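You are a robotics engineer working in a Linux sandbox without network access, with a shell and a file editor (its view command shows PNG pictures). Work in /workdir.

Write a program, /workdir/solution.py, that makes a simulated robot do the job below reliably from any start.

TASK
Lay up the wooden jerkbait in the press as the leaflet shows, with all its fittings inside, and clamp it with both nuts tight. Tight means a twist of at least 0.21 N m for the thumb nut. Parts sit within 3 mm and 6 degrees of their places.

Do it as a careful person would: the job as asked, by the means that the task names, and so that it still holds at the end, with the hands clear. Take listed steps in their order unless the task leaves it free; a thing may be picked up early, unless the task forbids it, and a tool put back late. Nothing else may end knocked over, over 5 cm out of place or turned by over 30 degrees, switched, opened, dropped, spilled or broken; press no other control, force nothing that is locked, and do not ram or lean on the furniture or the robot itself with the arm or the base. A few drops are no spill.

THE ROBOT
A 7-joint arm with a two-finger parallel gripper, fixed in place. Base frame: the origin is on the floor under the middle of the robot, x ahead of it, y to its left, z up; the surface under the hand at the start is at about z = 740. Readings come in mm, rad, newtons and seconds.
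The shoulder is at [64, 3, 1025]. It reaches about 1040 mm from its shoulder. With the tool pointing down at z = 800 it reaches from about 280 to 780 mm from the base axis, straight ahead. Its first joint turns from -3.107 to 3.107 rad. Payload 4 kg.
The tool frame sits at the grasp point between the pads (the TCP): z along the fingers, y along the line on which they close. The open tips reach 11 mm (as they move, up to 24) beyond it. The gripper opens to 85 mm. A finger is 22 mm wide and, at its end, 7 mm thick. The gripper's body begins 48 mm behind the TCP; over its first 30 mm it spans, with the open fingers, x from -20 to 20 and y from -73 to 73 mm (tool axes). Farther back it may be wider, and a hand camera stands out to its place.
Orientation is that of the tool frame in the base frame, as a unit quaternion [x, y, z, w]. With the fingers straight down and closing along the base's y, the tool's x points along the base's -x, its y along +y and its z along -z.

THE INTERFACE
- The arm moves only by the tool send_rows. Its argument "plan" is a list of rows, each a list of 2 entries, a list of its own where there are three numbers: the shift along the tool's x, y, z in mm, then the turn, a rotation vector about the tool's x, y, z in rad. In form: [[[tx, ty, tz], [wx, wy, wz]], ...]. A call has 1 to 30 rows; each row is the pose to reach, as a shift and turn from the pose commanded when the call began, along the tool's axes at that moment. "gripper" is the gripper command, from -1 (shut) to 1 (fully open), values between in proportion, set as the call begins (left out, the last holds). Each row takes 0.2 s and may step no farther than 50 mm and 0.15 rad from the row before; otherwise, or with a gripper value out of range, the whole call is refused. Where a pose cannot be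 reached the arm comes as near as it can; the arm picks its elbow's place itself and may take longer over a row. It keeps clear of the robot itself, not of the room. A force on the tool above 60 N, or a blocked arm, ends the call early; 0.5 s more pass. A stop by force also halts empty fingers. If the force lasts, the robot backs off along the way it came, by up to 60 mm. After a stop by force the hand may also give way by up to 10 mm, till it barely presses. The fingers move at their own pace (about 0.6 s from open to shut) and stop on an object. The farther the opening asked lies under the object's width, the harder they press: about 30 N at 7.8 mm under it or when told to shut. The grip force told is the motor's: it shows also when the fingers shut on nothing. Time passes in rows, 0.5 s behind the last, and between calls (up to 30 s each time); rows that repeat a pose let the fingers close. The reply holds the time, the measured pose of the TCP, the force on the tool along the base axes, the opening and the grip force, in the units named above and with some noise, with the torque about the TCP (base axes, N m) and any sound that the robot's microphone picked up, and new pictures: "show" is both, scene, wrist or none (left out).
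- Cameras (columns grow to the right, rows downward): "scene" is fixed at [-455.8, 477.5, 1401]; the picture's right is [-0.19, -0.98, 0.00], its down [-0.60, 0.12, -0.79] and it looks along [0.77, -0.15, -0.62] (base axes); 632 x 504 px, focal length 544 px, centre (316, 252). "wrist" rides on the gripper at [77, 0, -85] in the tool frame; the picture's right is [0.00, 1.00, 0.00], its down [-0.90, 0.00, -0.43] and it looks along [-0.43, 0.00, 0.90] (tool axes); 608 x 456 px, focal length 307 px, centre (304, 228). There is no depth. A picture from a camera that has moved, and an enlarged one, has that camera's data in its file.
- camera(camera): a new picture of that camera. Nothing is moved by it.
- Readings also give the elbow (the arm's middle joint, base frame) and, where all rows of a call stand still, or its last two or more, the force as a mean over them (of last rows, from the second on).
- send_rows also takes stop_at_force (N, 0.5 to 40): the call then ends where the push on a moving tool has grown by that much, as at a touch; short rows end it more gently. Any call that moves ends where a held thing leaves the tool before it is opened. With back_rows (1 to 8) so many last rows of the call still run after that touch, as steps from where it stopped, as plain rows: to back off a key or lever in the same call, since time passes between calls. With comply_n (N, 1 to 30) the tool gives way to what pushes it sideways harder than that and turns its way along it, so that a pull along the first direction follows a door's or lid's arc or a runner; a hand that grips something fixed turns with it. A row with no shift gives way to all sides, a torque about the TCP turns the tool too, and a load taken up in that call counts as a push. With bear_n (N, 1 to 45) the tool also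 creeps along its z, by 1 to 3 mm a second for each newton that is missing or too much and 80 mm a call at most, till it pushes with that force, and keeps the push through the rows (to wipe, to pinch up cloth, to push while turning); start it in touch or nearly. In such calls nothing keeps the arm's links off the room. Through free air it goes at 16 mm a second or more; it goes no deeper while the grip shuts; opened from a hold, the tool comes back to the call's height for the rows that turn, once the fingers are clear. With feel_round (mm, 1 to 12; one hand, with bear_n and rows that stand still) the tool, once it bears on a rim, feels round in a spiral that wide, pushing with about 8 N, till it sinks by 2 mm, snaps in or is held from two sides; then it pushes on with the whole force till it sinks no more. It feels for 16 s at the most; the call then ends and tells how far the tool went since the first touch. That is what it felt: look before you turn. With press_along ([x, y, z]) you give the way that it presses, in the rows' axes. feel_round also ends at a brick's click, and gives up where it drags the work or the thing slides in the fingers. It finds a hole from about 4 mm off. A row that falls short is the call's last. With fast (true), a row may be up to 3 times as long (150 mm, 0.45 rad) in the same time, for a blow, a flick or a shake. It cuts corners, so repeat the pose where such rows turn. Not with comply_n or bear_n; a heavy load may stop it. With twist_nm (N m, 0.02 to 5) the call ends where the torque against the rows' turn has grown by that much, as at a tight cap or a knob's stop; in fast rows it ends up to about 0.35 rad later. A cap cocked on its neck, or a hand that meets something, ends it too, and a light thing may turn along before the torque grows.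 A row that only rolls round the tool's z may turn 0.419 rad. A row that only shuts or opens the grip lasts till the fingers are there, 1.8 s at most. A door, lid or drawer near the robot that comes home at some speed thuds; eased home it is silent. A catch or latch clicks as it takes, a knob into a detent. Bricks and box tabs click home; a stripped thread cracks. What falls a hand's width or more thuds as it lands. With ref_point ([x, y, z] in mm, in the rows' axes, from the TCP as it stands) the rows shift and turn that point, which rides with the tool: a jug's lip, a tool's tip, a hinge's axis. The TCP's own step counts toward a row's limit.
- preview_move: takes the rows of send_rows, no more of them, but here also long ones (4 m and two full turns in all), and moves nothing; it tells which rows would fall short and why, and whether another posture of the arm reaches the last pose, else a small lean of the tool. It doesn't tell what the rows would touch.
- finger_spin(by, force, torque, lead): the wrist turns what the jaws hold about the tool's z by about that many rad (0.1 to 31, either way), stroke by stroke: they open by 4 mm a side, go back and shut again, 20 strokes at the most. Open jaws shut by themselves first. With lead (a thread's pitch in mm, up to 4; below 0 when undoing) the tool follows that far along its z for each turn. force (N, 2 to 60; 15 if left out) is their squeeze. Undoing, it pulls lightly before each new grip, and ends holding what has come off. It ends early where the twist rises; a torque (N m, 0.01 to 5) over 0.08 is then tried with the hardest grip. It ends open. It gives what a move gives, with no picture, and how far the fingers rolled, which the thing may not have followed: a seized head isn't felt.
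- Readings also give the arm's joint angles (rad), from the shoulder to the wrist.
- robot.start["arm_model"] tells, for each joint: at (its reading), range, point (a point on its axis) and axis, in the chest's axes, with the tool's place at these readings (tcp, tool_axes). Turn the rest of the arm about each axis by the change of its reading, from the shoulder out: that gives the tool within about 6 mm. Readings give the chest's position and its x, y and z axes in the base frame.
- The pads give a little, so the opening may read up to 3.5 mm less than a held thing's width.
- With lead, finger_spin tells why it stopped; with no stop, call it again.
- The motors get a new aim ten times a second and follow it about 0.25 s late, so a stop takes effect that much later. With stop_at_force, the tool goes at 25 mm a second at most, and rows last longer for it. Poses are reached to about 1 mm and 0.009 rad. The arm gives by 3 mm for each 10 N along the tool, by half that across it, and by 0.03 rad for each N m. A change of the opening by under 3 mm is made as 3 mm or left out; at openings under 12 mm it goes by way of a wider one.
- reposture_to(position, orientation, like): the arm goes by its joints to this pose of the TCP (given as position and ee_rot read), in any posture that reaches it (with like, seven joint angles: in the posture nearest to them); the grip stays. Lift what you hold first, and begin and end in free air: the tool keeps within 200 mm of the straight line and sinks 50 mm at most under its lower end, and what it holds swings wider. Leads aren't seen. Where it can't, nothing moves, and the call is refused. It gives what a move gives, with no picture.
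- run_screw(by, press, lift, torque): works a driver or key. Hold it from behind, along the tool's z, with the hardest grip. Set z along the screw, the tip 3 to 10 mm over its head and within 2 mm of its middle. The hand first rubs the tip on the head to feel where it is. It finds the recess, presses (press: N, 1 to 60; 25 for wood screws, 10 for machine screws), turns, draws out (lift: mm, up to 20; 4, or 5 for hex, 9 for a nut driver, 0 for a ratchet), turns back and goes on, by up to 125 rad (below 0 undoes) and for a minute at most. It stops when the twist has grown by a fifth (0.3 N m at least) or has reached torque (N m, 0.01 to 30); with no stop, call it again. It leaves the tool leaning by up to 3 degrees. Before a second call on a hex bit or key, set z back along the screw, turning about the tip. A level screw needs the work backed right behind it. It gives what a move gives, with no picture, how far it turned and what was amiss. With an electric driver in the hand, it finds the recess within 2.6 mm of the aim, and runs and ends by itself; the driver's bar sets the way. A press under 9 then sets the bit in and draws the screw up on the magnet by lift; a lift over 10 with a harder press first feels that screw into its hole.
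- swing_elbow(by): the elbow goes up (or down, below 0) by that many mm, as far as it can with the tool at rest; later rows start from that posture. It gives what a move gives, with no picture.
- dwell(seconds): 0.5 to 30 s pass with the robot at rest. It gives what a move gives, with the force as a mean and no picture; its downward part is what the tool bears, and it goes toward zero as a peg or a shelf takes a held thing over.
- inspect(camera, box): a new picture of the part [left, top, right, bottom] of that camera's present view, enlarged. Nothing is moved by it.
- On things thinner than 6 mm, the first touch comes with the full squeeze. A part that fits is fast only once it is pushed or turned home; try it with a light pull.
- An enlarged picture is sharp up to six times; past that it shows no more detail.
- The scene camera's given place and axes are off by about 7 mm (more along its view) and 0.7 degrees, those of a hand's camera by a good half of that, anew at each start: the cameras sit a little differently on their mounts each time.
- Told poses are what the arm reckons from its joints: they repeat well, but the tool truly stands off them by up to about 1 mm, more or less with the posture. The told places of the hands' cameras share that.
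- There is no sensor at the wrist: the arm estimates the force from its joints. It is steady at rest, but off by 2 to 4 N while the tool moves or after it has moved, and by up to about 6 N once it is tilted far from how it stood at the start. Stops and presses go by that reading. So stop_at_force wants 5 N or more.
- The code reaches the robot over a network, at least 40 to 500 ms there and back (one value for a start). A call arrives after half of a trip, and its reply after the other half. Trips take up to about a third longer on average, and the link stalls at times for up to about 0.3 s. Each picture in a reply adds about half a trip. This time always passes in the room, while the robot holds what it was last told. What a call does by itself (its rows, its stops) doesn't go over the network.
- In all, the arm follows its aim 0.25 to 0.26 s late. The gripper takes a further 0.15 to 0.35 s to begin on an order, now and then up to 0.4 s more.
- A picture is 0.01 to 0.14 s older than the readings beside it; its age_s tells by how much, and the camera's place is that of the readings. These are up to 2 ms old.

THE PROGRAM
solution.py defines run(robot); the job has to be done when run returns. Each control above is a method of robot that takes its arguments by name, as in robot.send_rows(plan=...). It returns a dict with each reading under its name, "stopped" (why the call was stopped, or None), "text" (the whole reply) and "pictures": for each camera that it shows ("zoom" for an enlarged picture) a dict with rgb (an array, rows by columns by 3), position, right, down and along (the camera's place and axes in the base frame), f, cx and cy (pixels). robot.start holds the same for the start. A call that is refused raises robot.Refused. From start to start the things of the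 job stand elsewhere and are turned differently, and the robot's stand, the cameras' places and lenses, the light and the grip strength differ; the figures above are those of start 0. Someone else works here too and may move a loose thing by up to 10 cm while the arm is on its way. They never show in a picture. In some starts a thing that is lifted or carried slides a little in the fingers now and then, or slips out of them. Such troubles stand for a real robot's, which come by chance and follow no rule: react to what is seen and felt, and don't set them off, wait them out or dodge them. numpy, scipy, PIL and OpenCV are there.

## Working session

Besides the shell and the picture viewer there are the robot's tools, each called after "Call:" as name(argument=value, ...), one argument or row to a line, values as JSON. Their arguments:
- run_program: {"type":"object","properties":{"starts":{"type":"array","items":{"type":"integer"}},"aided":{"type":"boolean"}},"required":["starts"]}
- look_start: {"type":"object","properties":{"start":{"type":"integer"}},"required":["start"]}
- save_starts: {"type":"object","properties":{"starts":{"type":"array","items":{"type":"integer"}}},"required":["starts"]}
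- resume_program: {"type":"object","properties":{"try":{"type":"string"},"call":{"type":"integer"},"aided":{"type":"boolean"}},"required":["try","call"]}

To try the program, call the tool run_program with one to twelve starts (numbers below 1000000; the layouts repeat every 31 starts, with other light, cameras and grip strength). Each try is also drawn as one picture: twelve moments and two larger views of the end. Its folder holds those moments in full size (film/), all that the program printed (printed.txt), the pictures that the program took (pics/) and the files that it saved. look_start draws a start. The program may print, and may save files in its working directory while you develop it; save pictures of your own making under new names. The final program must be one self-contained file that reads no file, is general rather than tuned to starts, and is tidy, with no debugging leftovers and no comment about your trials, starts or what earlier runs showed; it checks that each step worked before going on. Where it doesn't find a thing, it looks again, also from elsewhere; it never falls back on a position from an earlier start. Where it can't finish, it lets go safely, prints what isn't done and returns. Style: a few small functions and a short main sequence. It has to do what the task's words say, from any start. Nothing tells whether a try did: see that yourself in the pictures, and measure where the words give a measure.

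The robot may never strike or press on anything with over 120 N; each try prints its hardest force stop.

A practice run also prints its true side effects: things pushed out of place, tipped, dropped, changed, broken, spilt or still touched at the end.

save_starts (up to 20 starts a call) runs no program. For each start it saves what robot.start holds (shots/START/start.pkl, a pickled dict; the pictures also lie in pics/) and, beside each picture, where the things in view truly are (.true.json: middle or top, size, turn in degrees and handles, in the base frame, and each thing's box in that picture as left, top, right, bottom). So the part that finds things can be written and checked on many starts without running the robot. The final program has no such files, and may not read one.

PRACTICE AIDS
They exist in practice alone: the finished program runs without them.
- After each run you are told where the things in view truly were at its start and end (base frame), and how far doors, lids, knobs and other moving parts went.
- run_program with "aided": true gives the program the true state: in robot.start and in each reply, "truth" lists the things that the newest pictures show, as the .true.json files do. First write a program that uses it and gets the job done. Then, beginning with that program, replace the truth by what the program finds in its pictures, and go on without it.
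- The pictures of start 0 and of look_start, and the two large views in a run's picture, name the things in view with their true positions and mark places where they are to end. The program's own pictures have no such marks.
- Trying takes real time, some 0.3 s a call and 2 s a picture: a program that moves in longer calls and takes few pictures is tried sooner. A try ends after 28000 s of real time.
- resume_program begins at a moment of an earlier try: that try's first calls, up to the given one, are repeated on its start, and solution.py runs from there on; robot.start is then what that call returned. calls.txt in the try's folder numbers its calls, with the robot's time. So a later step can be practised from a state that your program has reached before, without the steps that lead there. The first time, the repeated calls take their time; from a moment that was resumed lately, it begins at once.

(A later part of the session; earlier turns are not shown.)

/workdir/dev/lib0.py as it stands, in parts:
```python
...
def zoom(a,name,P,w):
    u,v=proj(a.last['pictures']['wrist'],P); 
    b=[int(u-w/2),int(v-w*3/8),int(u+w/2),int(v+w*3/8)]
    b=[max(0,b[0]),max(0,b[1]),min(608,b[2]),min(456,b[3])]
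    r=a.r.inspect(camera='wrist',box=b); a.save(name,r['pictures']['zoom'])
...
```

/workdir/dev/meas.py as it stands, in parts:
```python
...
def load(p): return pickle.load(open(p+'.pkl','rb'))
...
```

```bash
cd /workdir; ls; ls dev runs; cat dev/lib0.py
```

```text
dev
pics
runs
shots
solution.py
start0
dev:
__pycache__
cal1.py
cal2.py
cal3.py
geo1.py
geo2.py
geo3.py
geo4.py
joint.npy
lay2.py
lay3.py
lay4.py
layout.txt
leaf0.png
leaf1.png
leaf2.png
lib0.py
m_scene0.png
m_scene1.png
m_wrist0.png
m_wrist1.png
meas.py
mont.py
t1.png
t2.png
tile.py
x5.npy

runs:
002_start1
004_start5
005_start5
006_start5
007_start5
008_start14
008_start19
008_start2
008_start5
009_start5
010_start5
011_start5
012_start0
012_start19
012_start27
012_start28
012_start30
012_start9
import numpy as np, cv2, pickle, os, sys
from scipy.spatial.transform import Rotation as Rot
def down(yaw_deg):
    # tool x points along yaw
    a=np.radians(yaw_deg); x=np.array([np.cos(a),np.sin(a),0]); z=np.array([0,0,-1.]); return np.c_[x,np.cross(z,x),z]
class Arm:
    def __init__(s,robot):
        s.r=robot; s.last=robot.start; s.p=np.array(robot.start['position'],float); s.R=Rot.from_quat(robot.start['ee_rot']).as_matrix(); s.n=0
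    def go(s,p,R=None,step=45,**kw):
        R=s.R if R is None else R; p=np.array(p,float)
        d=s.R.T@(p-s.p); w=Rot.from_matrix(s.R.T@R).as_rotvec()
        n=int(max(1,np.ceil(np.linalg.norm(d)/step),np.ceil(np.linalg.norm(w)/0.14)))
        plan=[[(d*k/n).tolist(),(w*k/n).tolist()] for k in range(1,n+1)]
        s.last=s.r.send_rows(plan=plan[:30],**kw); s.p,s.R=p,R
        print('go',np.round(p,1),'->',s.last['position'],s.last['stopped'],s.last['joint angles'])
        return s.last
    def save(s,name,pic,extra=None):
        pickle.dump(dict(pic=pic,extra=extra,pos=s.last['position'],rot=s.last['ee_rot']),open(name+'.pkl','wb')); cv2.imwrite(name+'.png',pic['rgb'][...,::-1])
def proj(pic,P):
    d=np.asarray(P,float)-pic['position']; z=d@pic['along']
    return np.stack([pic['cx']+pic['f']*(d@pic['right'])/z,pic['cy']+pic['f']*(d@pic['down'])/z],-1)
def rays(pic,uv):
    uv=np.asarray(uv,float)
    return ((uv[...,0:1]-pic['cx'])*pic['right']+(uv[...,1:2]-pic['cy'])*pic['down'])/pic['f']+pic['along']
def onplane(pic,uv,z):
    r=rays(pic,uv); return pic['position']+r*((z-pic['position'][2])/r[...,2:3])
CAM=np.array([77,0,-85.])
def cam_pose(campos,R):
    return np.array(campos,float)-R@CAM
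def wrap(a): return (a+np.pi)%(2*np.pi)-np.pi
def rz(a): return Rot.from_rotvec([0,0,a]).as_matrix()
def azim(p): return np.arctan2(p[1],p[0]-60)
def heading(R):
    # twist about vertical
    q=Rot.from_matrix(R@np.diag([1,-1,-1.])).as_quat(); return 2*np.arctan2(q[2],q[3])
class Arm2(Arm):
    def upd(s,r):
        s.last=r; s.p=np.array(r['position'],float); s.R=Rot.from_quat(r['ee_rot']).as_matrix(); return r
    def go(s,p,R=None,step=45,quiet=False,**kw):
        R=s.R if R is None else R; p=np.array(p,float)
        h0=heading(s.R); h1=heading(R)
        rel0=wrap(h0-azim(s.p)); q7=s.last['joint angles'][6]; rel0=q7+wrap(rel0-q7)
        dh=wrap(h1-azim(p))-rel0+wrap(azim(p)-azim(s.p))
        rest=Rot.from_matrix((rz(dh)@s.R).T@R).as_rotvec()
        n=int(max(1,np.ceil(np.linalg.norm(p-s.p)/step),np.ceil((abs(dh)+np.linalg.norm(rest))/0.14)))
        P=[(s.p+(p-s.p)*k/n, rz(dh*k/n)@s.R@Rot.from_rotvec(rest*k/n).as_matrix()) for k in range(1,n+1)]
        while P:
            part,P=P[:20],P[20:]
            plan=[[(s.R.T@(a-s.p)).tolist(),Rot.from_matrix(s.R.T@b).as_rotvec().tolist()] for a,b in part]
            k=dict(kw); 
            if P: k.pop('show',None)
            s.upd(s.r.send_rows(plan=plan,**k))
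        if not quiet: print('go',np.round(p,1),'err',np.round(s.p-p,1),np.round(Rot.from_matrix(s.R@R.T).as_rotvec()*1000),s.last['stopped'],s.last['joint angles'])
        return s.last
def zoom(a,name,P,w):
    u,v=proj(a.last['pictures']['wrist'],P); 
    b=[int(u-w/2),int(v-w*3/8),int(u+w/2),int(v+w*3/8)]
    b=[max(0,b[0]),max(0,b[1]),min(608,b[2]),min(456,b[3])]
    r=a.r.inspect(camera='wrist',box=b); a.save(name,r['pictures']['zoom'])
def along(y,t): return np.array([np.cos(np.radians(y)),np.sin(np.radians(y)),0])*t
```

```bash
cd /workdir; cat dev/cal3.py; cat dev/meas.py; cat solution.py; ls runs/012_start0 runs/012_start19
```

```text
from meas import *
np.set_printoptions(suppress=True,linewidth=170)
A0=np.radians(25.45); RM=np.array([[0,-np.cos(A0),-np.sin(A0)],[1,0,0],[0,-np.sin(A0),np.cos(A0)]])
def incam(pic,m):
    p=dict(pic); p['position']=np.array([77,0,-85.]); p['right'],p['down'],p['along']=RM.T
    return corr(p,m)
def inworld(d,m):
    p=dict(d['pic']); Rc=Rot.from_matrix(np.c_[p['right'],p['down'],p['along']]).as_matrix(); Rt=Rc@RM.T
    p['position']=np.array(d['pos'])+Rt@[77,0,-85.]
    return corr(p,m)
def fing(w,s,G):
    T0,c,gap,sil,th,top,r=G
    T=T0-57.15+np.sqrt(57.15**2-(w/2-c)**2); y=w/2+gap
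    segs=[((11,y+th,T-12),(11,y+th,T-6)),((11,y+sil,T-35),(11,y+sil,T-7)),((11,y+2.2,T-top),(11,y+6.2,T-top)),((-11,y,T-25),(-11,y,T-7)),
          ((11-r+r*.846,y+1,T-r+r*.533),(11-r+r*.846,y+6,T-r+r*.533)),((6,y,T),(-6,y,T))]
    P=[];D=[]
    for a,b in segs:
        a=np.array(a)*[1,s,1];b=np.array(b)*[1,s,1]
        for t in np.linspace(0,1,10): P.append(a+(b-a)*t); D.append((b-a)/np.linalg.norm(b-a))
    return np.array(P),np.array(D)
def rect(x):
    P,T=poly([(-115,-36,x[3]),(115,-36,x[3]),(115,36,x[3]),(-115,36,x[3])],30); R=rz(x[2]/100); return P@R.T+[x[0],x[1],0],T@R.T
def seek(q,im,P,T,rng):
    uv=proj(q,P); t=proj(q,P+T)-uv; n=np.c_[-t[:,1],t[:,0]]; n/=np.linalg.norm(n,axis=1)[:,None]
    off,s=edges(im,uv,n,rng); return s,uv+n*off[:,None],n
S=[5,2,14,19]; D={}
for s in S:
    pr=[load(f'runs/008_start{s}/p{i}_{k}') for i in range(8) for k in range(2)]
    for d in pr:
        im=cv2.GaussianBlur(d['pic']['rgb'].astype(np.float32),(0,0),.8); d['im']=(im[...,0]-im[...,2])/(im.sum(2)+10)*255
    fg=[]
    for g in [1,0,-0.6,0.5,1.0]:
        for k in (-1,1):
            d=load(f'runs/008_start{s}/grip{g}_{k}'); d['w']=load(f'runs/008_start{s}/grip{g}')['extra']; d['s']=k
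            d['im']=np.sqrt(cv2.GaussianBlur(d['pic']['rgb'].astype(np.float32),(0,0),.8))*16; fg.append(d)
    D[s]=(pr,fg,pickle.load(open(f'runs/008_start{s}/T.pkl','rb'))['glue press'])
def pobs(s,m,x,rng):
    P,T=rect(x); o=[]
    for d in D[s][0]:
        q=inworld(d,m); st,e,n=seek(q,d['im'],P,T,rng); hid=((q['position']-P)*np.cross(T,[0,0,1])).sum(1)<0
        o.append(((st>8)&(hid|(rng>8)),e,n))
    return o
def pres(s,m,x,o):
    P,T=rect(x); return np.concatenate([((proj(inworld(d,m),P)-e)*n).sum(1)[ok] for d,(ok,e,n) in zip(D[s][0],o)])
def fobs(s,m,G,rng):
    o=[]
    for d in D[s][1]:
        st,e,n=seek(incam(d['pic'],m),d['im'],*fing(d['w'],d['s'],G),rng); o.append((st>3,e,n))
    return o
def fres(s,m,G,o): return np.concatenate([((proj(incam(d['pic'],m),fing(d['w'],d['s'],G)[0])-e)*n).sum(1)[ok] for d,(ok,e,n) in zip(D[s][1],o)])
if __name__=='__main__':
  G=np.array([23.6,6,0,1.6,6.7,37.5,5]); M={};X={}
  for s in S:
    t=D[s][2]; v=np.r_[np.zeros(6),t['centre'][:2],np.radians(t['yaw'])*100,763]
    for rng in [30,15,8,5,4]:
        o=pobs(s,v[:6],v[6:],rng); r=least_squares(lambda v:np.r_[pres(s,v[:6],v[6:],o),v[:6]*.1],v,loss='soft_l1',f_scale=.5); v=r.x
    print(s,'press only',v.round(2),np.degrees(v[8]/100).round(2),t['centre'],t['yaw'],np.median(abs(r.fun)).round(2)); M[s]=v[:6]; X[s]=v[6:]
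    m=M[s].copy()
    for rng in [14,8,5,4,3]:
        o=fobs(s,m,G,rng); r=least_squares(lambda m:fres(s,m,G,o),m,loss='cauchy',f_scale=rng/6); m=r.x
    print('  fingers only',m.round(2),np.median(abs(r.fun)).round(2)); M[s]=m
  v=np.r_[G,np.concatenate([np.r_[M[s],X[s]] for s in S])]
  for rng in [8,5,4,3]:
    O=[(pobs(s,v[7+10*i:13+10*i],v[13+10*i:17+10*i],max(rng,5)),fobs(s,v[7+10*i:13+10*i],v[:7],rng)) for i,s in enumerate(S)]
    f=lambda v:np.concatenate([np.r_[pres(s,v[7+10*i:13+10*i],v[13+10*i:17+10*i],O[i][0]),fres(s,v[7+10*i:13+10*i],v[:7],O[i][1])] for i,s in enumerate(S)])
    r=least_squares(f,v,loss='soft_l1',f_scale=.5,max_nfev=8); v=r.x
  print('G',v[:7].round(2)); G=v[:7]
  for i,s in enumerate(S):
    print(s,'joint',v[7+10*i:17+10*i].round(2),np.degrees(v[15+10*i]/100).round(2)); m=v[7+10*i:13+10*i]
    for rng in [4,3]:
        o=fobs(s,m,G,rng); r=least_squares(lambda m:fres(s,m,G,o),m,loss='cauchy',f_scale=.5); m=r.x
    print('  fingers only',m.round(2),np.median(abs(r.fun)).round(2))
  np.save('dev/joint.npy',v)
import sys; sys.path.insert(0,'/workdir/dev')
from lib0 import *
from scipy.optimize import least_squares
from scipy.ndimage import map_coordinates
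def load(p): return pickle.load(open(p+'.pkl','rb'))
def corr(pic,m):
    R=np.c_[pic['right'],pic['down'],pic['along']]; R=Rot.from_matrix(R).as_matrix()
    q=dict(pic); q['position']=pic['position']+R@m[:3]; R=R@Rot.from_rotvec(np.array(m[3:6])/100).as_matrix()
    q['right'],q['down'],q['along']=R.T
    if len(m)>6: q['cx']=pic['cx']+m[6]; q['cy']=pic['cy']+m[6]
    else: q['cx']=pic['cx']-.5; q['cy']=pic['cy']-.5
    return q
def ortho(pic,c,yaw,z,ext,res):
    xs=np.arange(ext[0],ext[1],res); ys=np.arange(ext[3],ext[2],-res)
    X,Y=np.meshgrid(xs,ys); a=np.radians(yaw)
    P=np.stack([c[0]+X*np.cos(a)-Y*np.sin(a),c[1]+X*np.sin(a)+Y*np.cos(a),X*0+z],-1)
    uv=proj(pic,P).astype(np.float32)
    return cv2.remap(pic['rgb'],uv[...,0],uv[...,1],cv2.INTER_LINEAR)
def edges(img,uv,n,rng):
    t=np.arange(-rng,rng+.01,.5); S=uv[:,None]+n[:,None]*t[None,:,None]; S=S.astype(np.float32)
    pr=cv2.remap(img,S[...,0],S[...,1],cv2.INTER_LINEAR).reshape(len(uv),len(t),-1)
    g=np.linalg.norm(pr[:,2:]-pr[:,:-2],axis=2); k=np.clip(g.argmax(1),1,g.shape[1]-2); i=np.arange(len(uv))
    a,b,c=g[i,k-1],g[i,k],g[i,k+1]; off=t[k+1]+.25*(a-c)/np.minimum(a-2*b+c,-1e-6)
    ok=(S[...,0].min(1)>1)&(S[...,0].max(1)<img.shape[1]-2)&(S[...,1].min(1)>1)&(S[...,1].max(1)<img.shape[0]-2)
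    return off,b*ok
def poly(pts,step=4,trim=2):
    P=[];T=[]
    pts=np.array(pts,float)
    for a,b in zip(pts,np.roll(pts,-1,0)):
        L=np.linalg.norm(b-a); n=step
        for s in np.linspace(0.08,0.92,n): P.append(a+(b-a)*s); T.append((b-a)/L)
    return np.array(P),np.array(T)
import sys; sys.path.insert(0,'/workdir/dev')
from lib0 import *
def run(robot):
    a=Arm2(robot); T=robot.start['truth']; pickle.dump(T,open('T.pkl','wb'))
    def repo(p,R):
        az=azim(p)
        a.upd(robot.reposture_to(position=list(map(float,p)),orientation=Rot.from_matrix(R).as_quat().tolist(),like=[az,0.4,0,1.5,0,1.3,float(wrap(heading(R)-az))]))
    p=robot.start['pictures']['scene']; c=p['position']+p['along']*(740-p['position'][2])/p['along'][2]; az0=np.degrees(azim(c))
    S=np.array([60,0,0.])
    def shot(name,tiles=()):
        a.upd(robot.send_rows(plan=[[[0,0,0],[0,0,0]]],show='wrist')); a.save(name,a.last['pictures']['wrist'],(a.last['grip_width'],a.last['truth']))
        for k,b in enumerate(tiles): a.save(f'{name}_{k}',robot.inspect(camera='wrist',box=b)['pictures']['zoom'],(a.last['grip_width'],))
    first=True
    for i,d in enumerate([36,0,-36]):
        R=down(az0+d)@Rot.from_rotvec([0,0.44,0]).as_matrix(); P=S+along(az0+d,520)+[0,0,1090]
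        if first: repo(P,R); first=False
        else: a.go(P,R,quiet=True)
        shot(f's{i}')
    for i,(d,r) in enumerate([(-22,600),(-46,600)]):
        R=down(az0+d)@Rot.from_rotvec([0,0.35,0]).as_matrix(); P=S+along(az0+d,r)+[0,0,1030]
        a.go(P,R,quiet=True); u=[0,130][1-i]
        shot(f'f{i}',[[u+x,y,u+x+248,y+186] for y in (0,170) for x in (0,230)])
    k=0
    for t in a.last['truth']:
        if t['size'][0]<40 and t['tilt']>5:
            P=np.array(t['centre']); az=np.degrees(azim(P))
            for tt in (0.3,-0.3):
                R=down(az+40)@Rot.from_rotvec([0,tt,0]).as_matrix(); a.go(cam_pose(P-230*(R@np.array([-0.43,0,0.903])),R),R,quiet=True); shot(f'x{k}',[[233,172,375,278]]); k+=1
    R=down(az0); a.go(S+along(az0,480)+[0,0,950],R,quiet=True)
    for g in [1,-0.5]:
        a.upd(robot.send_rows(plan=[[[0,0,0],[0,0,0]]],gripper=g)); shot(f'g{g}',[[110,250,310,400],[298,250,498,400]] if g==1 else [[204,235,404,385]])
runs/012_start0:
T.pkl
calls.txt
f0.pkl
f0.png
f0_0.pkl
f0_0.png
f0_1.pkl
f0_1.png
f0_2.pkl
f0_2.png
f0_3.pkl
f0_3.png
f1.pkl
f1.png
f1_0.pkl
f1_0.png
f1_1.pkl
f1_1.png
f1_2.pkl
f1_2.png
f1_3.pkl
f1_3.png
film
film.png
g-0.5.pkl
g-0.5.png
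g-0.5_0.pkl
g-0.5_0.png
g1.pkl
g1.png
g1_0.pkl
g1_0.png
g1_1.pkl
g1_1.png
pics
printed.txt
s0.pkl
s0.png
s1.pkl
s1.png
s2.pkl
s2.png
solution.py

runs/012_start19:
T.pkl
calls.txt
f0.pkl
f0.png
f0_0.pkl
f0_0.png
f0_1.pkl
f0_1.png
f0_2.pkl
f0_2.png
f0_3.pkl
f0_3.png
f1.pkl
f1.png
f1_0.pkl
f1_0.png
f1_1.pkl
f1_1.png
f1_2.pkl
f1_2.png
f1_3.pkl
f1_3.png
film
film.png
g-0.5.pkl
g-0.5.png
g-0.5_0.pkl
g-0.5_0.png
g1.pkl
g1.png
g1_0.pkl
g1_0.png
g1_1.pkl
g1_1.png
pics
printed.txt
s0.pkl
s0.png
s1.pkl
s1.png
s2.pkl
s2.png
solution.py
x0.pkl
x0.png
x0_0.pkl
x0_0.png
x1.pkl
x1.png
x1_0.pkl
x1_0.png
```

```bash
cd /workdir; python3 dev/tile.py dev/t1.png 3 runs/012_start0/{s0,s1,s2,f0,f1,g1}.png; python3 dev/tile.py dev/t2.png 3 runs/012_start19/{s0,s1,s2,f0,x0_0,x1_0}.png; cat dev/tile.py
```

```text
import sys,cv2,numpy as np
out=sys.argv[1]; cols=int(sys.argv[2]); fs=sys.argv[3:]
ims=[]
for f in fs:
    im=cv2.imread(f); h,w=im.shape[:2]; s=min(608/w,456/h); im=cv2.resize(im,(int(w*s),int(h*s)),interpolation=cv2.INTER_AREA)
    c=np.zeros((456,608,3),np.uint8); c[:im.shape[0],:im.shape[1]]=im; cv2.putText(c,f.split('/')[-1],(3,14),0,0.5,(0,255,255),1); ims.append(c)
while len(ims)%cols: ims.append(ims[0]*0)
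cv2.imwrite(out,np.vstack([np.hstack(ims[i:i+cols]) for i in range(0,len(ims),cols)]))
```

View /workdir/dev/t1.png

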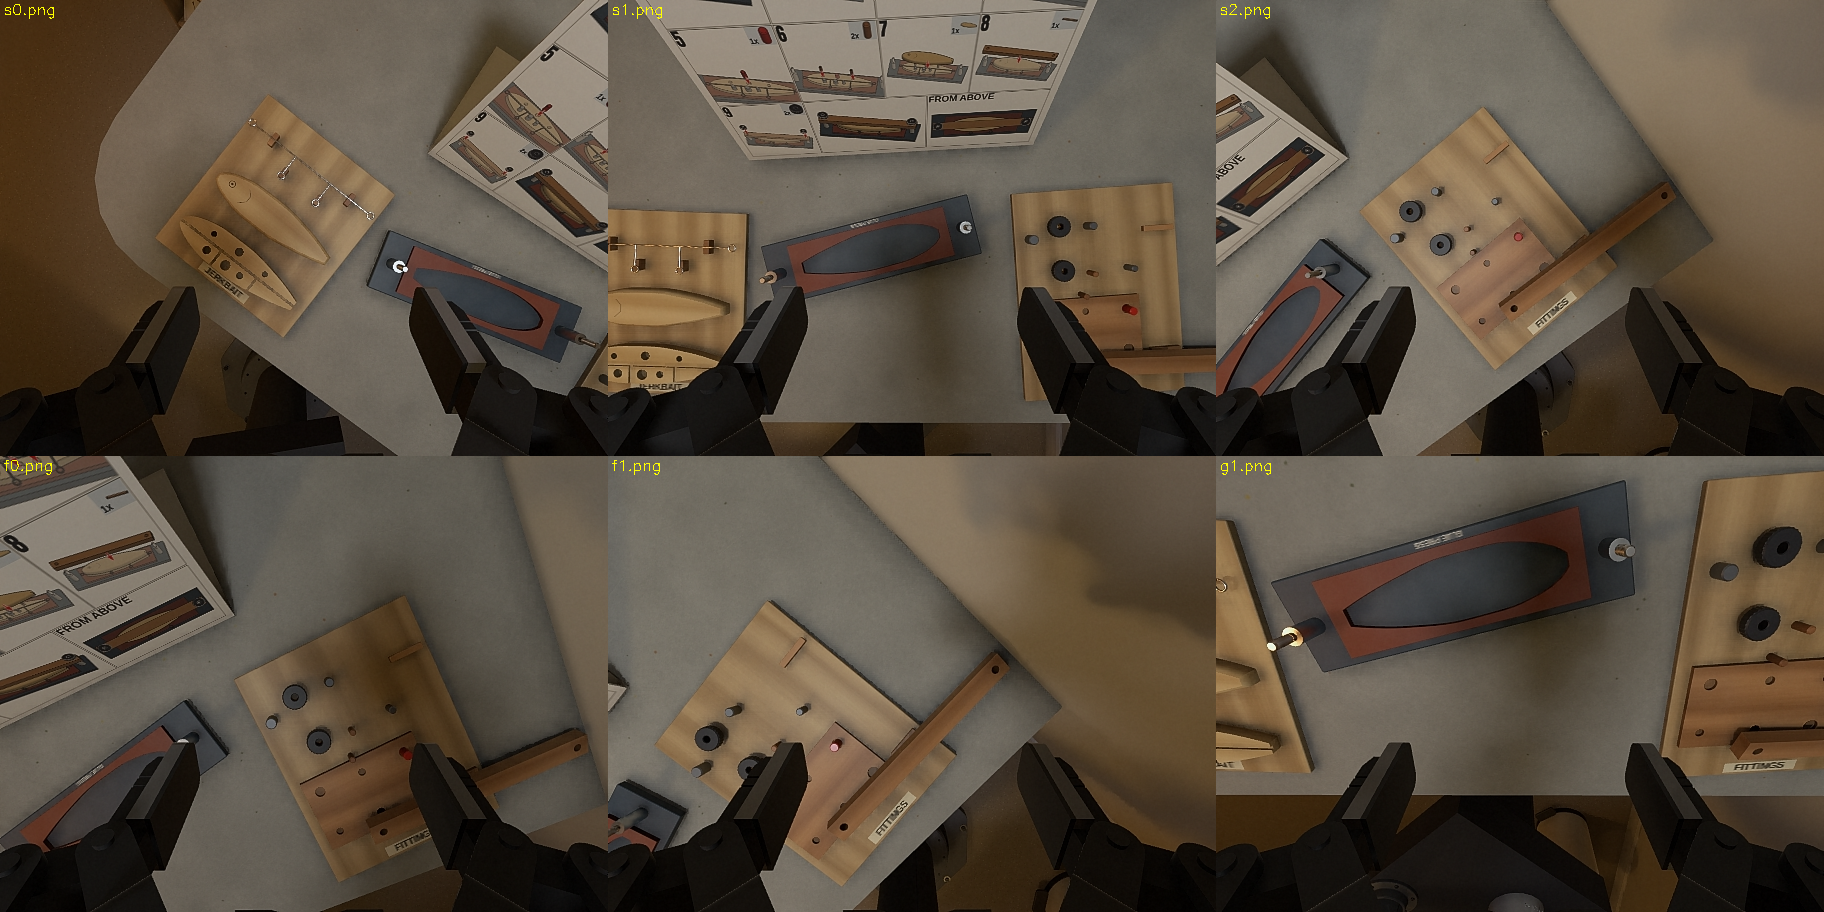

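View /workdir/dev/t2.png

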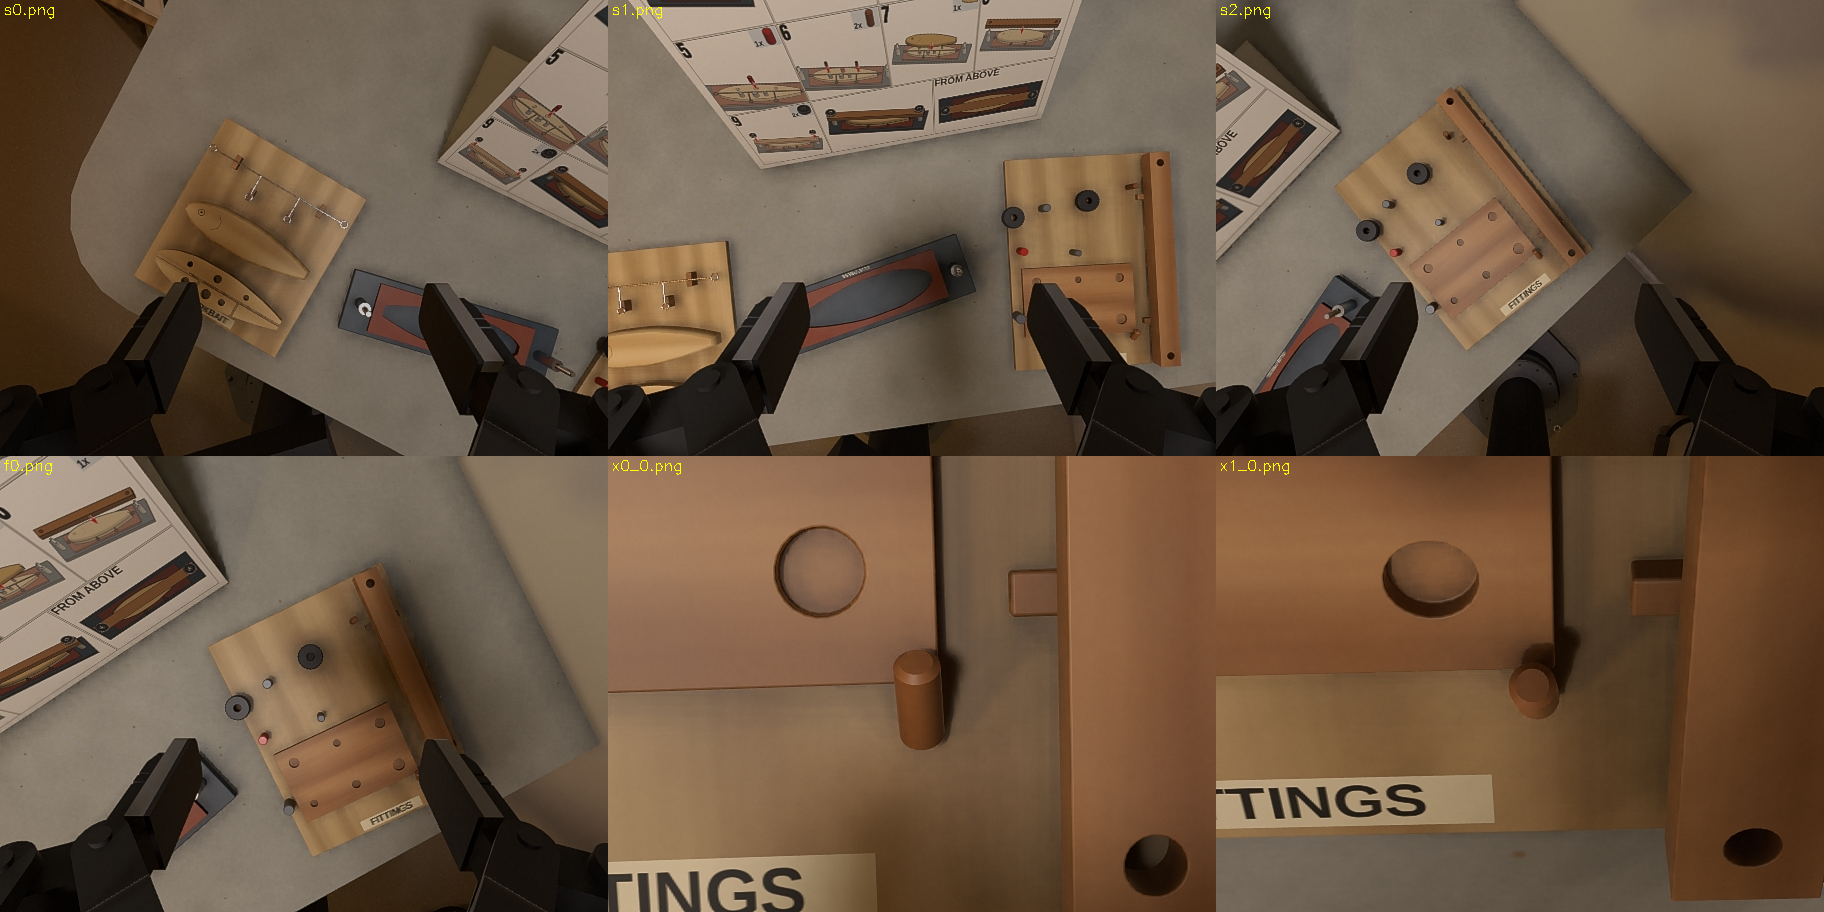

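View /workdir/dev/leaf0.png

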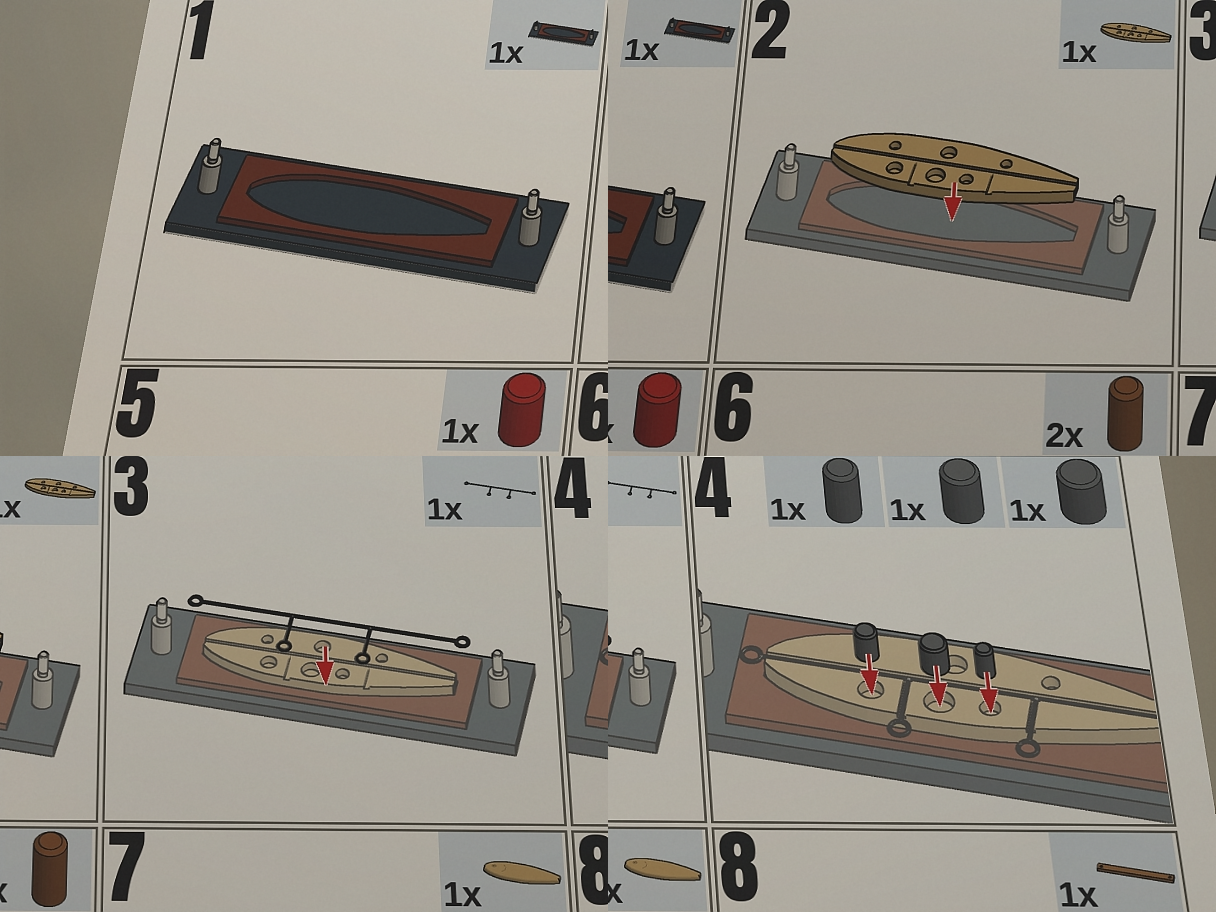

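```bash
cd /workdir; python3 -c "
import pickle
T=pickle.load(open('runs/012_start19/T.pkl','rb'))
print(type(T)); 
for t in (T if isinstance(T,list) else T.values()): print(t)
s=pickle.load(open('shots/0/start.pkl','rb')); print(s.keys()); print(s['arm_model'])
"; cat runs/012_start0/calls.txt | head -20
```

```text
<class 'list'>
{'name': 'glue press', 'centre': [381.0, 325.0, 777.0], 'size': [310.0, 90.0, 73.0], 'yaw': 146.0, 'tilt': 0, 'foot_top_z': [740.0, 813.0]}
{'name': 'grooved lure half', 'centre': [81.0, 479.0, 757.0], 'size': [200.0, 54.0, 17.0], 'yaw': -47.0, 'tilt': 0, 'foot_top_z': [749.0, 766.0]}
{'name': 'wire harness', 'centre': [193.0, 582.0, 762.0], 'size': [227.0, 46.0, 2.0], 'yaw': -47.0, 'tilt': 0, 'foot_top_z': [761.0, 763.0]}
{'name': 'large lead weight', 'centre': [492.0, 133.0, 759.0], 'size': [14.0, 14.0, 20.0], 'yaw': 57.0, 'tilt': 0, 'foot_top_z': [749.0, 769.0]}
{'name': 'medium lead weight', 'centre': [639.0, 197.0, 759.0], 'size': [12.0, 12.0, 20.0], 'yaw': 175.0, 'tilt': 0, 'foot_top_z': [749.0, 769.0]}
{'name': 'small lead weight', 'centre': [615.0, 124.0, 759.0], 'size': [9.0, 9.0, 20.0], 'yaw': -62.0, 'tilt': 0, 'foot_top_z': [749.0, 769.0]}
{'name': 'red rattle', 'centre': [570.0, 186.0, 759.0], 'size': [12.0, 12.0, 20.0], 'yaw': -105.0, 'tilt': 0, 'foot_top_z': [749.0, 769.0]}
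{'name': 'beech dowel', 'centre': [739.0, 116.0, 759.0], 'size': [8.0, 8.0, 20.0], 'yaw': -39.0, 'tilt': 0, 'foot_top_z': [749.0, 769.0]}
{'name': 'beech dowel', 'centre': [572.0, -17.0, 758.0], 'size': [8.0, 8.0, 20.0], 'yaw': -82.0, 'tilt': 49, 'foot_top_z': [747.0, 769.0]}
{'name': 'plain lure half', 'centre': [139.0, 533.0, 757.0], 'size': [200.0, 54.0, 17.0], 'yaw': -47.0, 'tilt': 0, 'foot_top_z': [749.0, 766.0]}
{'name': 'clamp bar', 'centre': [680.0, 23.0, 763.0], 'size': [300.0, 28.0, 16.0], 'yaw': 40.0, 'tilt': 0, 'foot_top_z': [755.0, 771.0]}
{'name': 'thumb nut', 'centre': [601.0, 226.0, 757.0], 'size': [30.0, 30.0, 17.0], 'yaw': -6.0, 'tilt': 0, 'foot_top_z': [749.0, 766.0]}
{'name': 'thumb nut', 'centre': [683.0, 155.0, 757.0], 'size': [30.0, 30.0, 17.0], 'yaw': 41.0, 'tilt': 0, 'foot_top_z': [749.0, 766.0]}
{'name': 'jerkbait board', 'centre': [143.0, 536.0, 750.0], 'size': [240.0, 270.0, 21.0], 'yaw': -47.0, 'tilt': 0, 'foot_top_z': [740.0, 761.0]}
dict_keys(['stopped', 'text', 'clock', 'position', 'ee_rot', 'force', 'moment', 'grip_width', 'finger_force', 'joint angles', 'elbow', 'chest position', 'chest axes', 'pictures', 'arm_model'])
{'at': [2.20487, -0.77702, 1.34216, 1.51529, 0.76952, 1.77081, 2.38237], 'range': [[-3.05433, 3.05433], [-2.19911, 2.19911], [-3.05433, 3.05433], [0.03491, 2.53073], [-3.05433, 3.05433], [-2.04204, 2.04204], [-3.05433, 3.05433]], 'point': [[60.0, 0.0, -128.4], [64.3, 3.2, 0.0], [156.9, -111.9, 150.0], [240.5, -228.0, 304.4], [384.8, -84.6, 350.0], [460.0, -13.0, 371.0], [459.7, -12.8, 203.6]], 'axis': [[0.0, 0.0, 1.0], [-0.8056, -0.5925, 0.0], [-0.4154, 0.5648, -0.7131], [-0.594, 0.4253, 0.6829], [-0.7109, -0.6748, -0.1981], [-0.6886, 0.7251, 0.0011], [0.0011, -0.0005, 1.0]], 'slides': [False, False, False, False, False, False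, False], 'tcp': [459.5, -12.7, 61.5], 'tool_axes': [[-1.0, -0.0004, 0.0011], [-0.0004, 1.0, 0.0005], [-0.0011, 0.0005, -1.0]]}
1 7.5 s reposture_to
2 8.6 s send_rows
3 11.9 s send_rows
4 13.7 s send_rows
5 16.3 s send_rows
6 17.4 s send_rows
7 19.1 s send_rows
8 20.2 s send_rows
9 20.7 s inspect
10 21.2 s inspect
11 21.8 s inspect
12 22.3 s inspect
13 24.4 s send_rows
14 25.5 s send_rows
15 26.0 s inspect
16 26.4 s inspect
17 26.9 s inspect
18 27.4 s inspect
19 30.4 s send_rows
20 31.5 s send_rows
```

```bash
cd /workdir; ls runs/012_start0/pics | head -12; cat runs/012_start0/pics/$(ls runs/012_start0/pics | grep zoom.json | head -1); echo; python3 -c "
import pickle,numpy as np,cv2,glob
np.set_printoptions(suppress=True,precision=2,linewidth=200)
for s in range(0,31,2):
    d=pickle.load(open(f'shots/{s}/start.pkl','rb')); print(s,np.round(d['position']),np.array(d['joint angles']))
L=lambda n:pickle.load(open(f'runs/012_start0/{n}.pkl','rb'))['pic']
a=L('f0')
for k in range(4):
    b=L(f'f0_{k}'); s=b['f']/a['f']; x0=a['cx']-b['cx']/s; y0=a['cy']-b['cy']/s
    print(k,b['rgb'].shape,s,x0,y0,b['rgb'].reshape(-1,3).mean(0),a['rgb'][int(round(y0)):int(round(y0))+186,int(round(x0)):int(round(x0))+248].reshape(-1,3).mean(0))
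f=sorted(glob.glob('runs/012_start0/pics/*zoom.png'))[0]; print(f,abs(cv2.imread(f)[...,::-1].astype(int)-L('f0_0')['rgb']).max())
"; df -h /workdir | tail -1; du -sh runs
```

```text
000_scene.json
000_scene.png
000_wrist.json
000_wrist.png
003_wrist.json
003_wrist.png
005_wrist.json
005_wrist.png
008_wrist.json
008_wrist.png
011_wrist.json
011_wrist.png
{"position": [651.7, 251.4, 1135.9], "right": [0.3916, -0.9201, 0.0009], "down": [-0.9162, -0.3899, 0.0922], "along": [-0.0845, -0.0369, -0.9957], "f": 751.6, "cx": 426.6, "cy": 559.0, "age_s": 0.048}
0 [ 460.  -13. 1086.] [ 2.2  -0.78  1.34  1.51  0.77  1.77  2.38]
2 [ 239.  416. 1015.] [ 1.14  0.37 -0.03  1.5   0.01  1.27  1.97]
4 [ 223.  402. 1032.] [ 1.14  0.32 -0.05  1.52  0.02  1.3   1.94]
6 [ 331.  319. 1036.] [ 0.83  0.28 -0.04  1.56  0.01  1.3   2.27]
8 [ 449.  307. 1044.] [ 0.57  0.46 -0.16  1.27  0.07  1.41  2.42]
10 [ 439.  319. 1053.] [ 0.68  0.45 -0.03  1.24  0.02  1.44  2.43]
12 [ 416.  197. 1052.] [ 0.04  0.3  -0.63  1.54  0.18  1.35  2.46]
14 [ 305.  344. 1082.] [ 0.93  0.27 -0.03  1.43  0.01  1.45  2.19]
16 [ 449.   98. 1036.] [-0.51  0.44 -1.11  1.59  0.4   1.36  2.49]
18 [ 174.  426. 1027.] [ 1.32  0.33  0.02  1.51 -0.01  1.29  1.84]
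20 [ 157.  342. 1094.] [ 1.29  0.1  -0.    1.59  0.    1.44  1.85]
22 [ 328.  268. 1002.] [0.79 0.21 0.   1.76 0.   1.16 2.36]
24 [ 395.  234. 1101.] [ 0.28  0.26 -0.45  1.41  0.11  1.5   2.42]
26 [ 454.  188. 1002.] [-0.04  0.44 -0.72  1.56  0.3   1.25  2.42]
28 [ 431.  104. 1060.] [-0.56  0.41 -1.2   1.58  0.38  1.42  2.47]
30 [ 157.  432. 1046.] [ 1.28  0.33 -0.09  1.46  0.03  1.35  1.77]
0 (456, 608, 3) 2.451402478799739 129.97716870675887 -0.03273017562534619 [89.95 84.25 74.56] [89.35 83.72 74.15]
1 (456, 608, 3) 2.451402478799739 360.0087546567323 -0.03273017562534619 [106.35  98.18  84.45] [93.06 85.82 73.65]
2 (456, 608, 3) 2.451402478799739 129.97716870675887 169.99238956891963 [99.1  86.51 71.85] [89.71 78.27 64.96]
3 (456, 608, 3) 2.451402478799739 360.0087546567323 169.99238956891963 [78.9  65.87 50.15] [73.26 61.07 46.35]
runs/012_start0/pics/012_zoom.png 0
/dev/vda        252G  2.1G   80G   3% /
574M	runs
```

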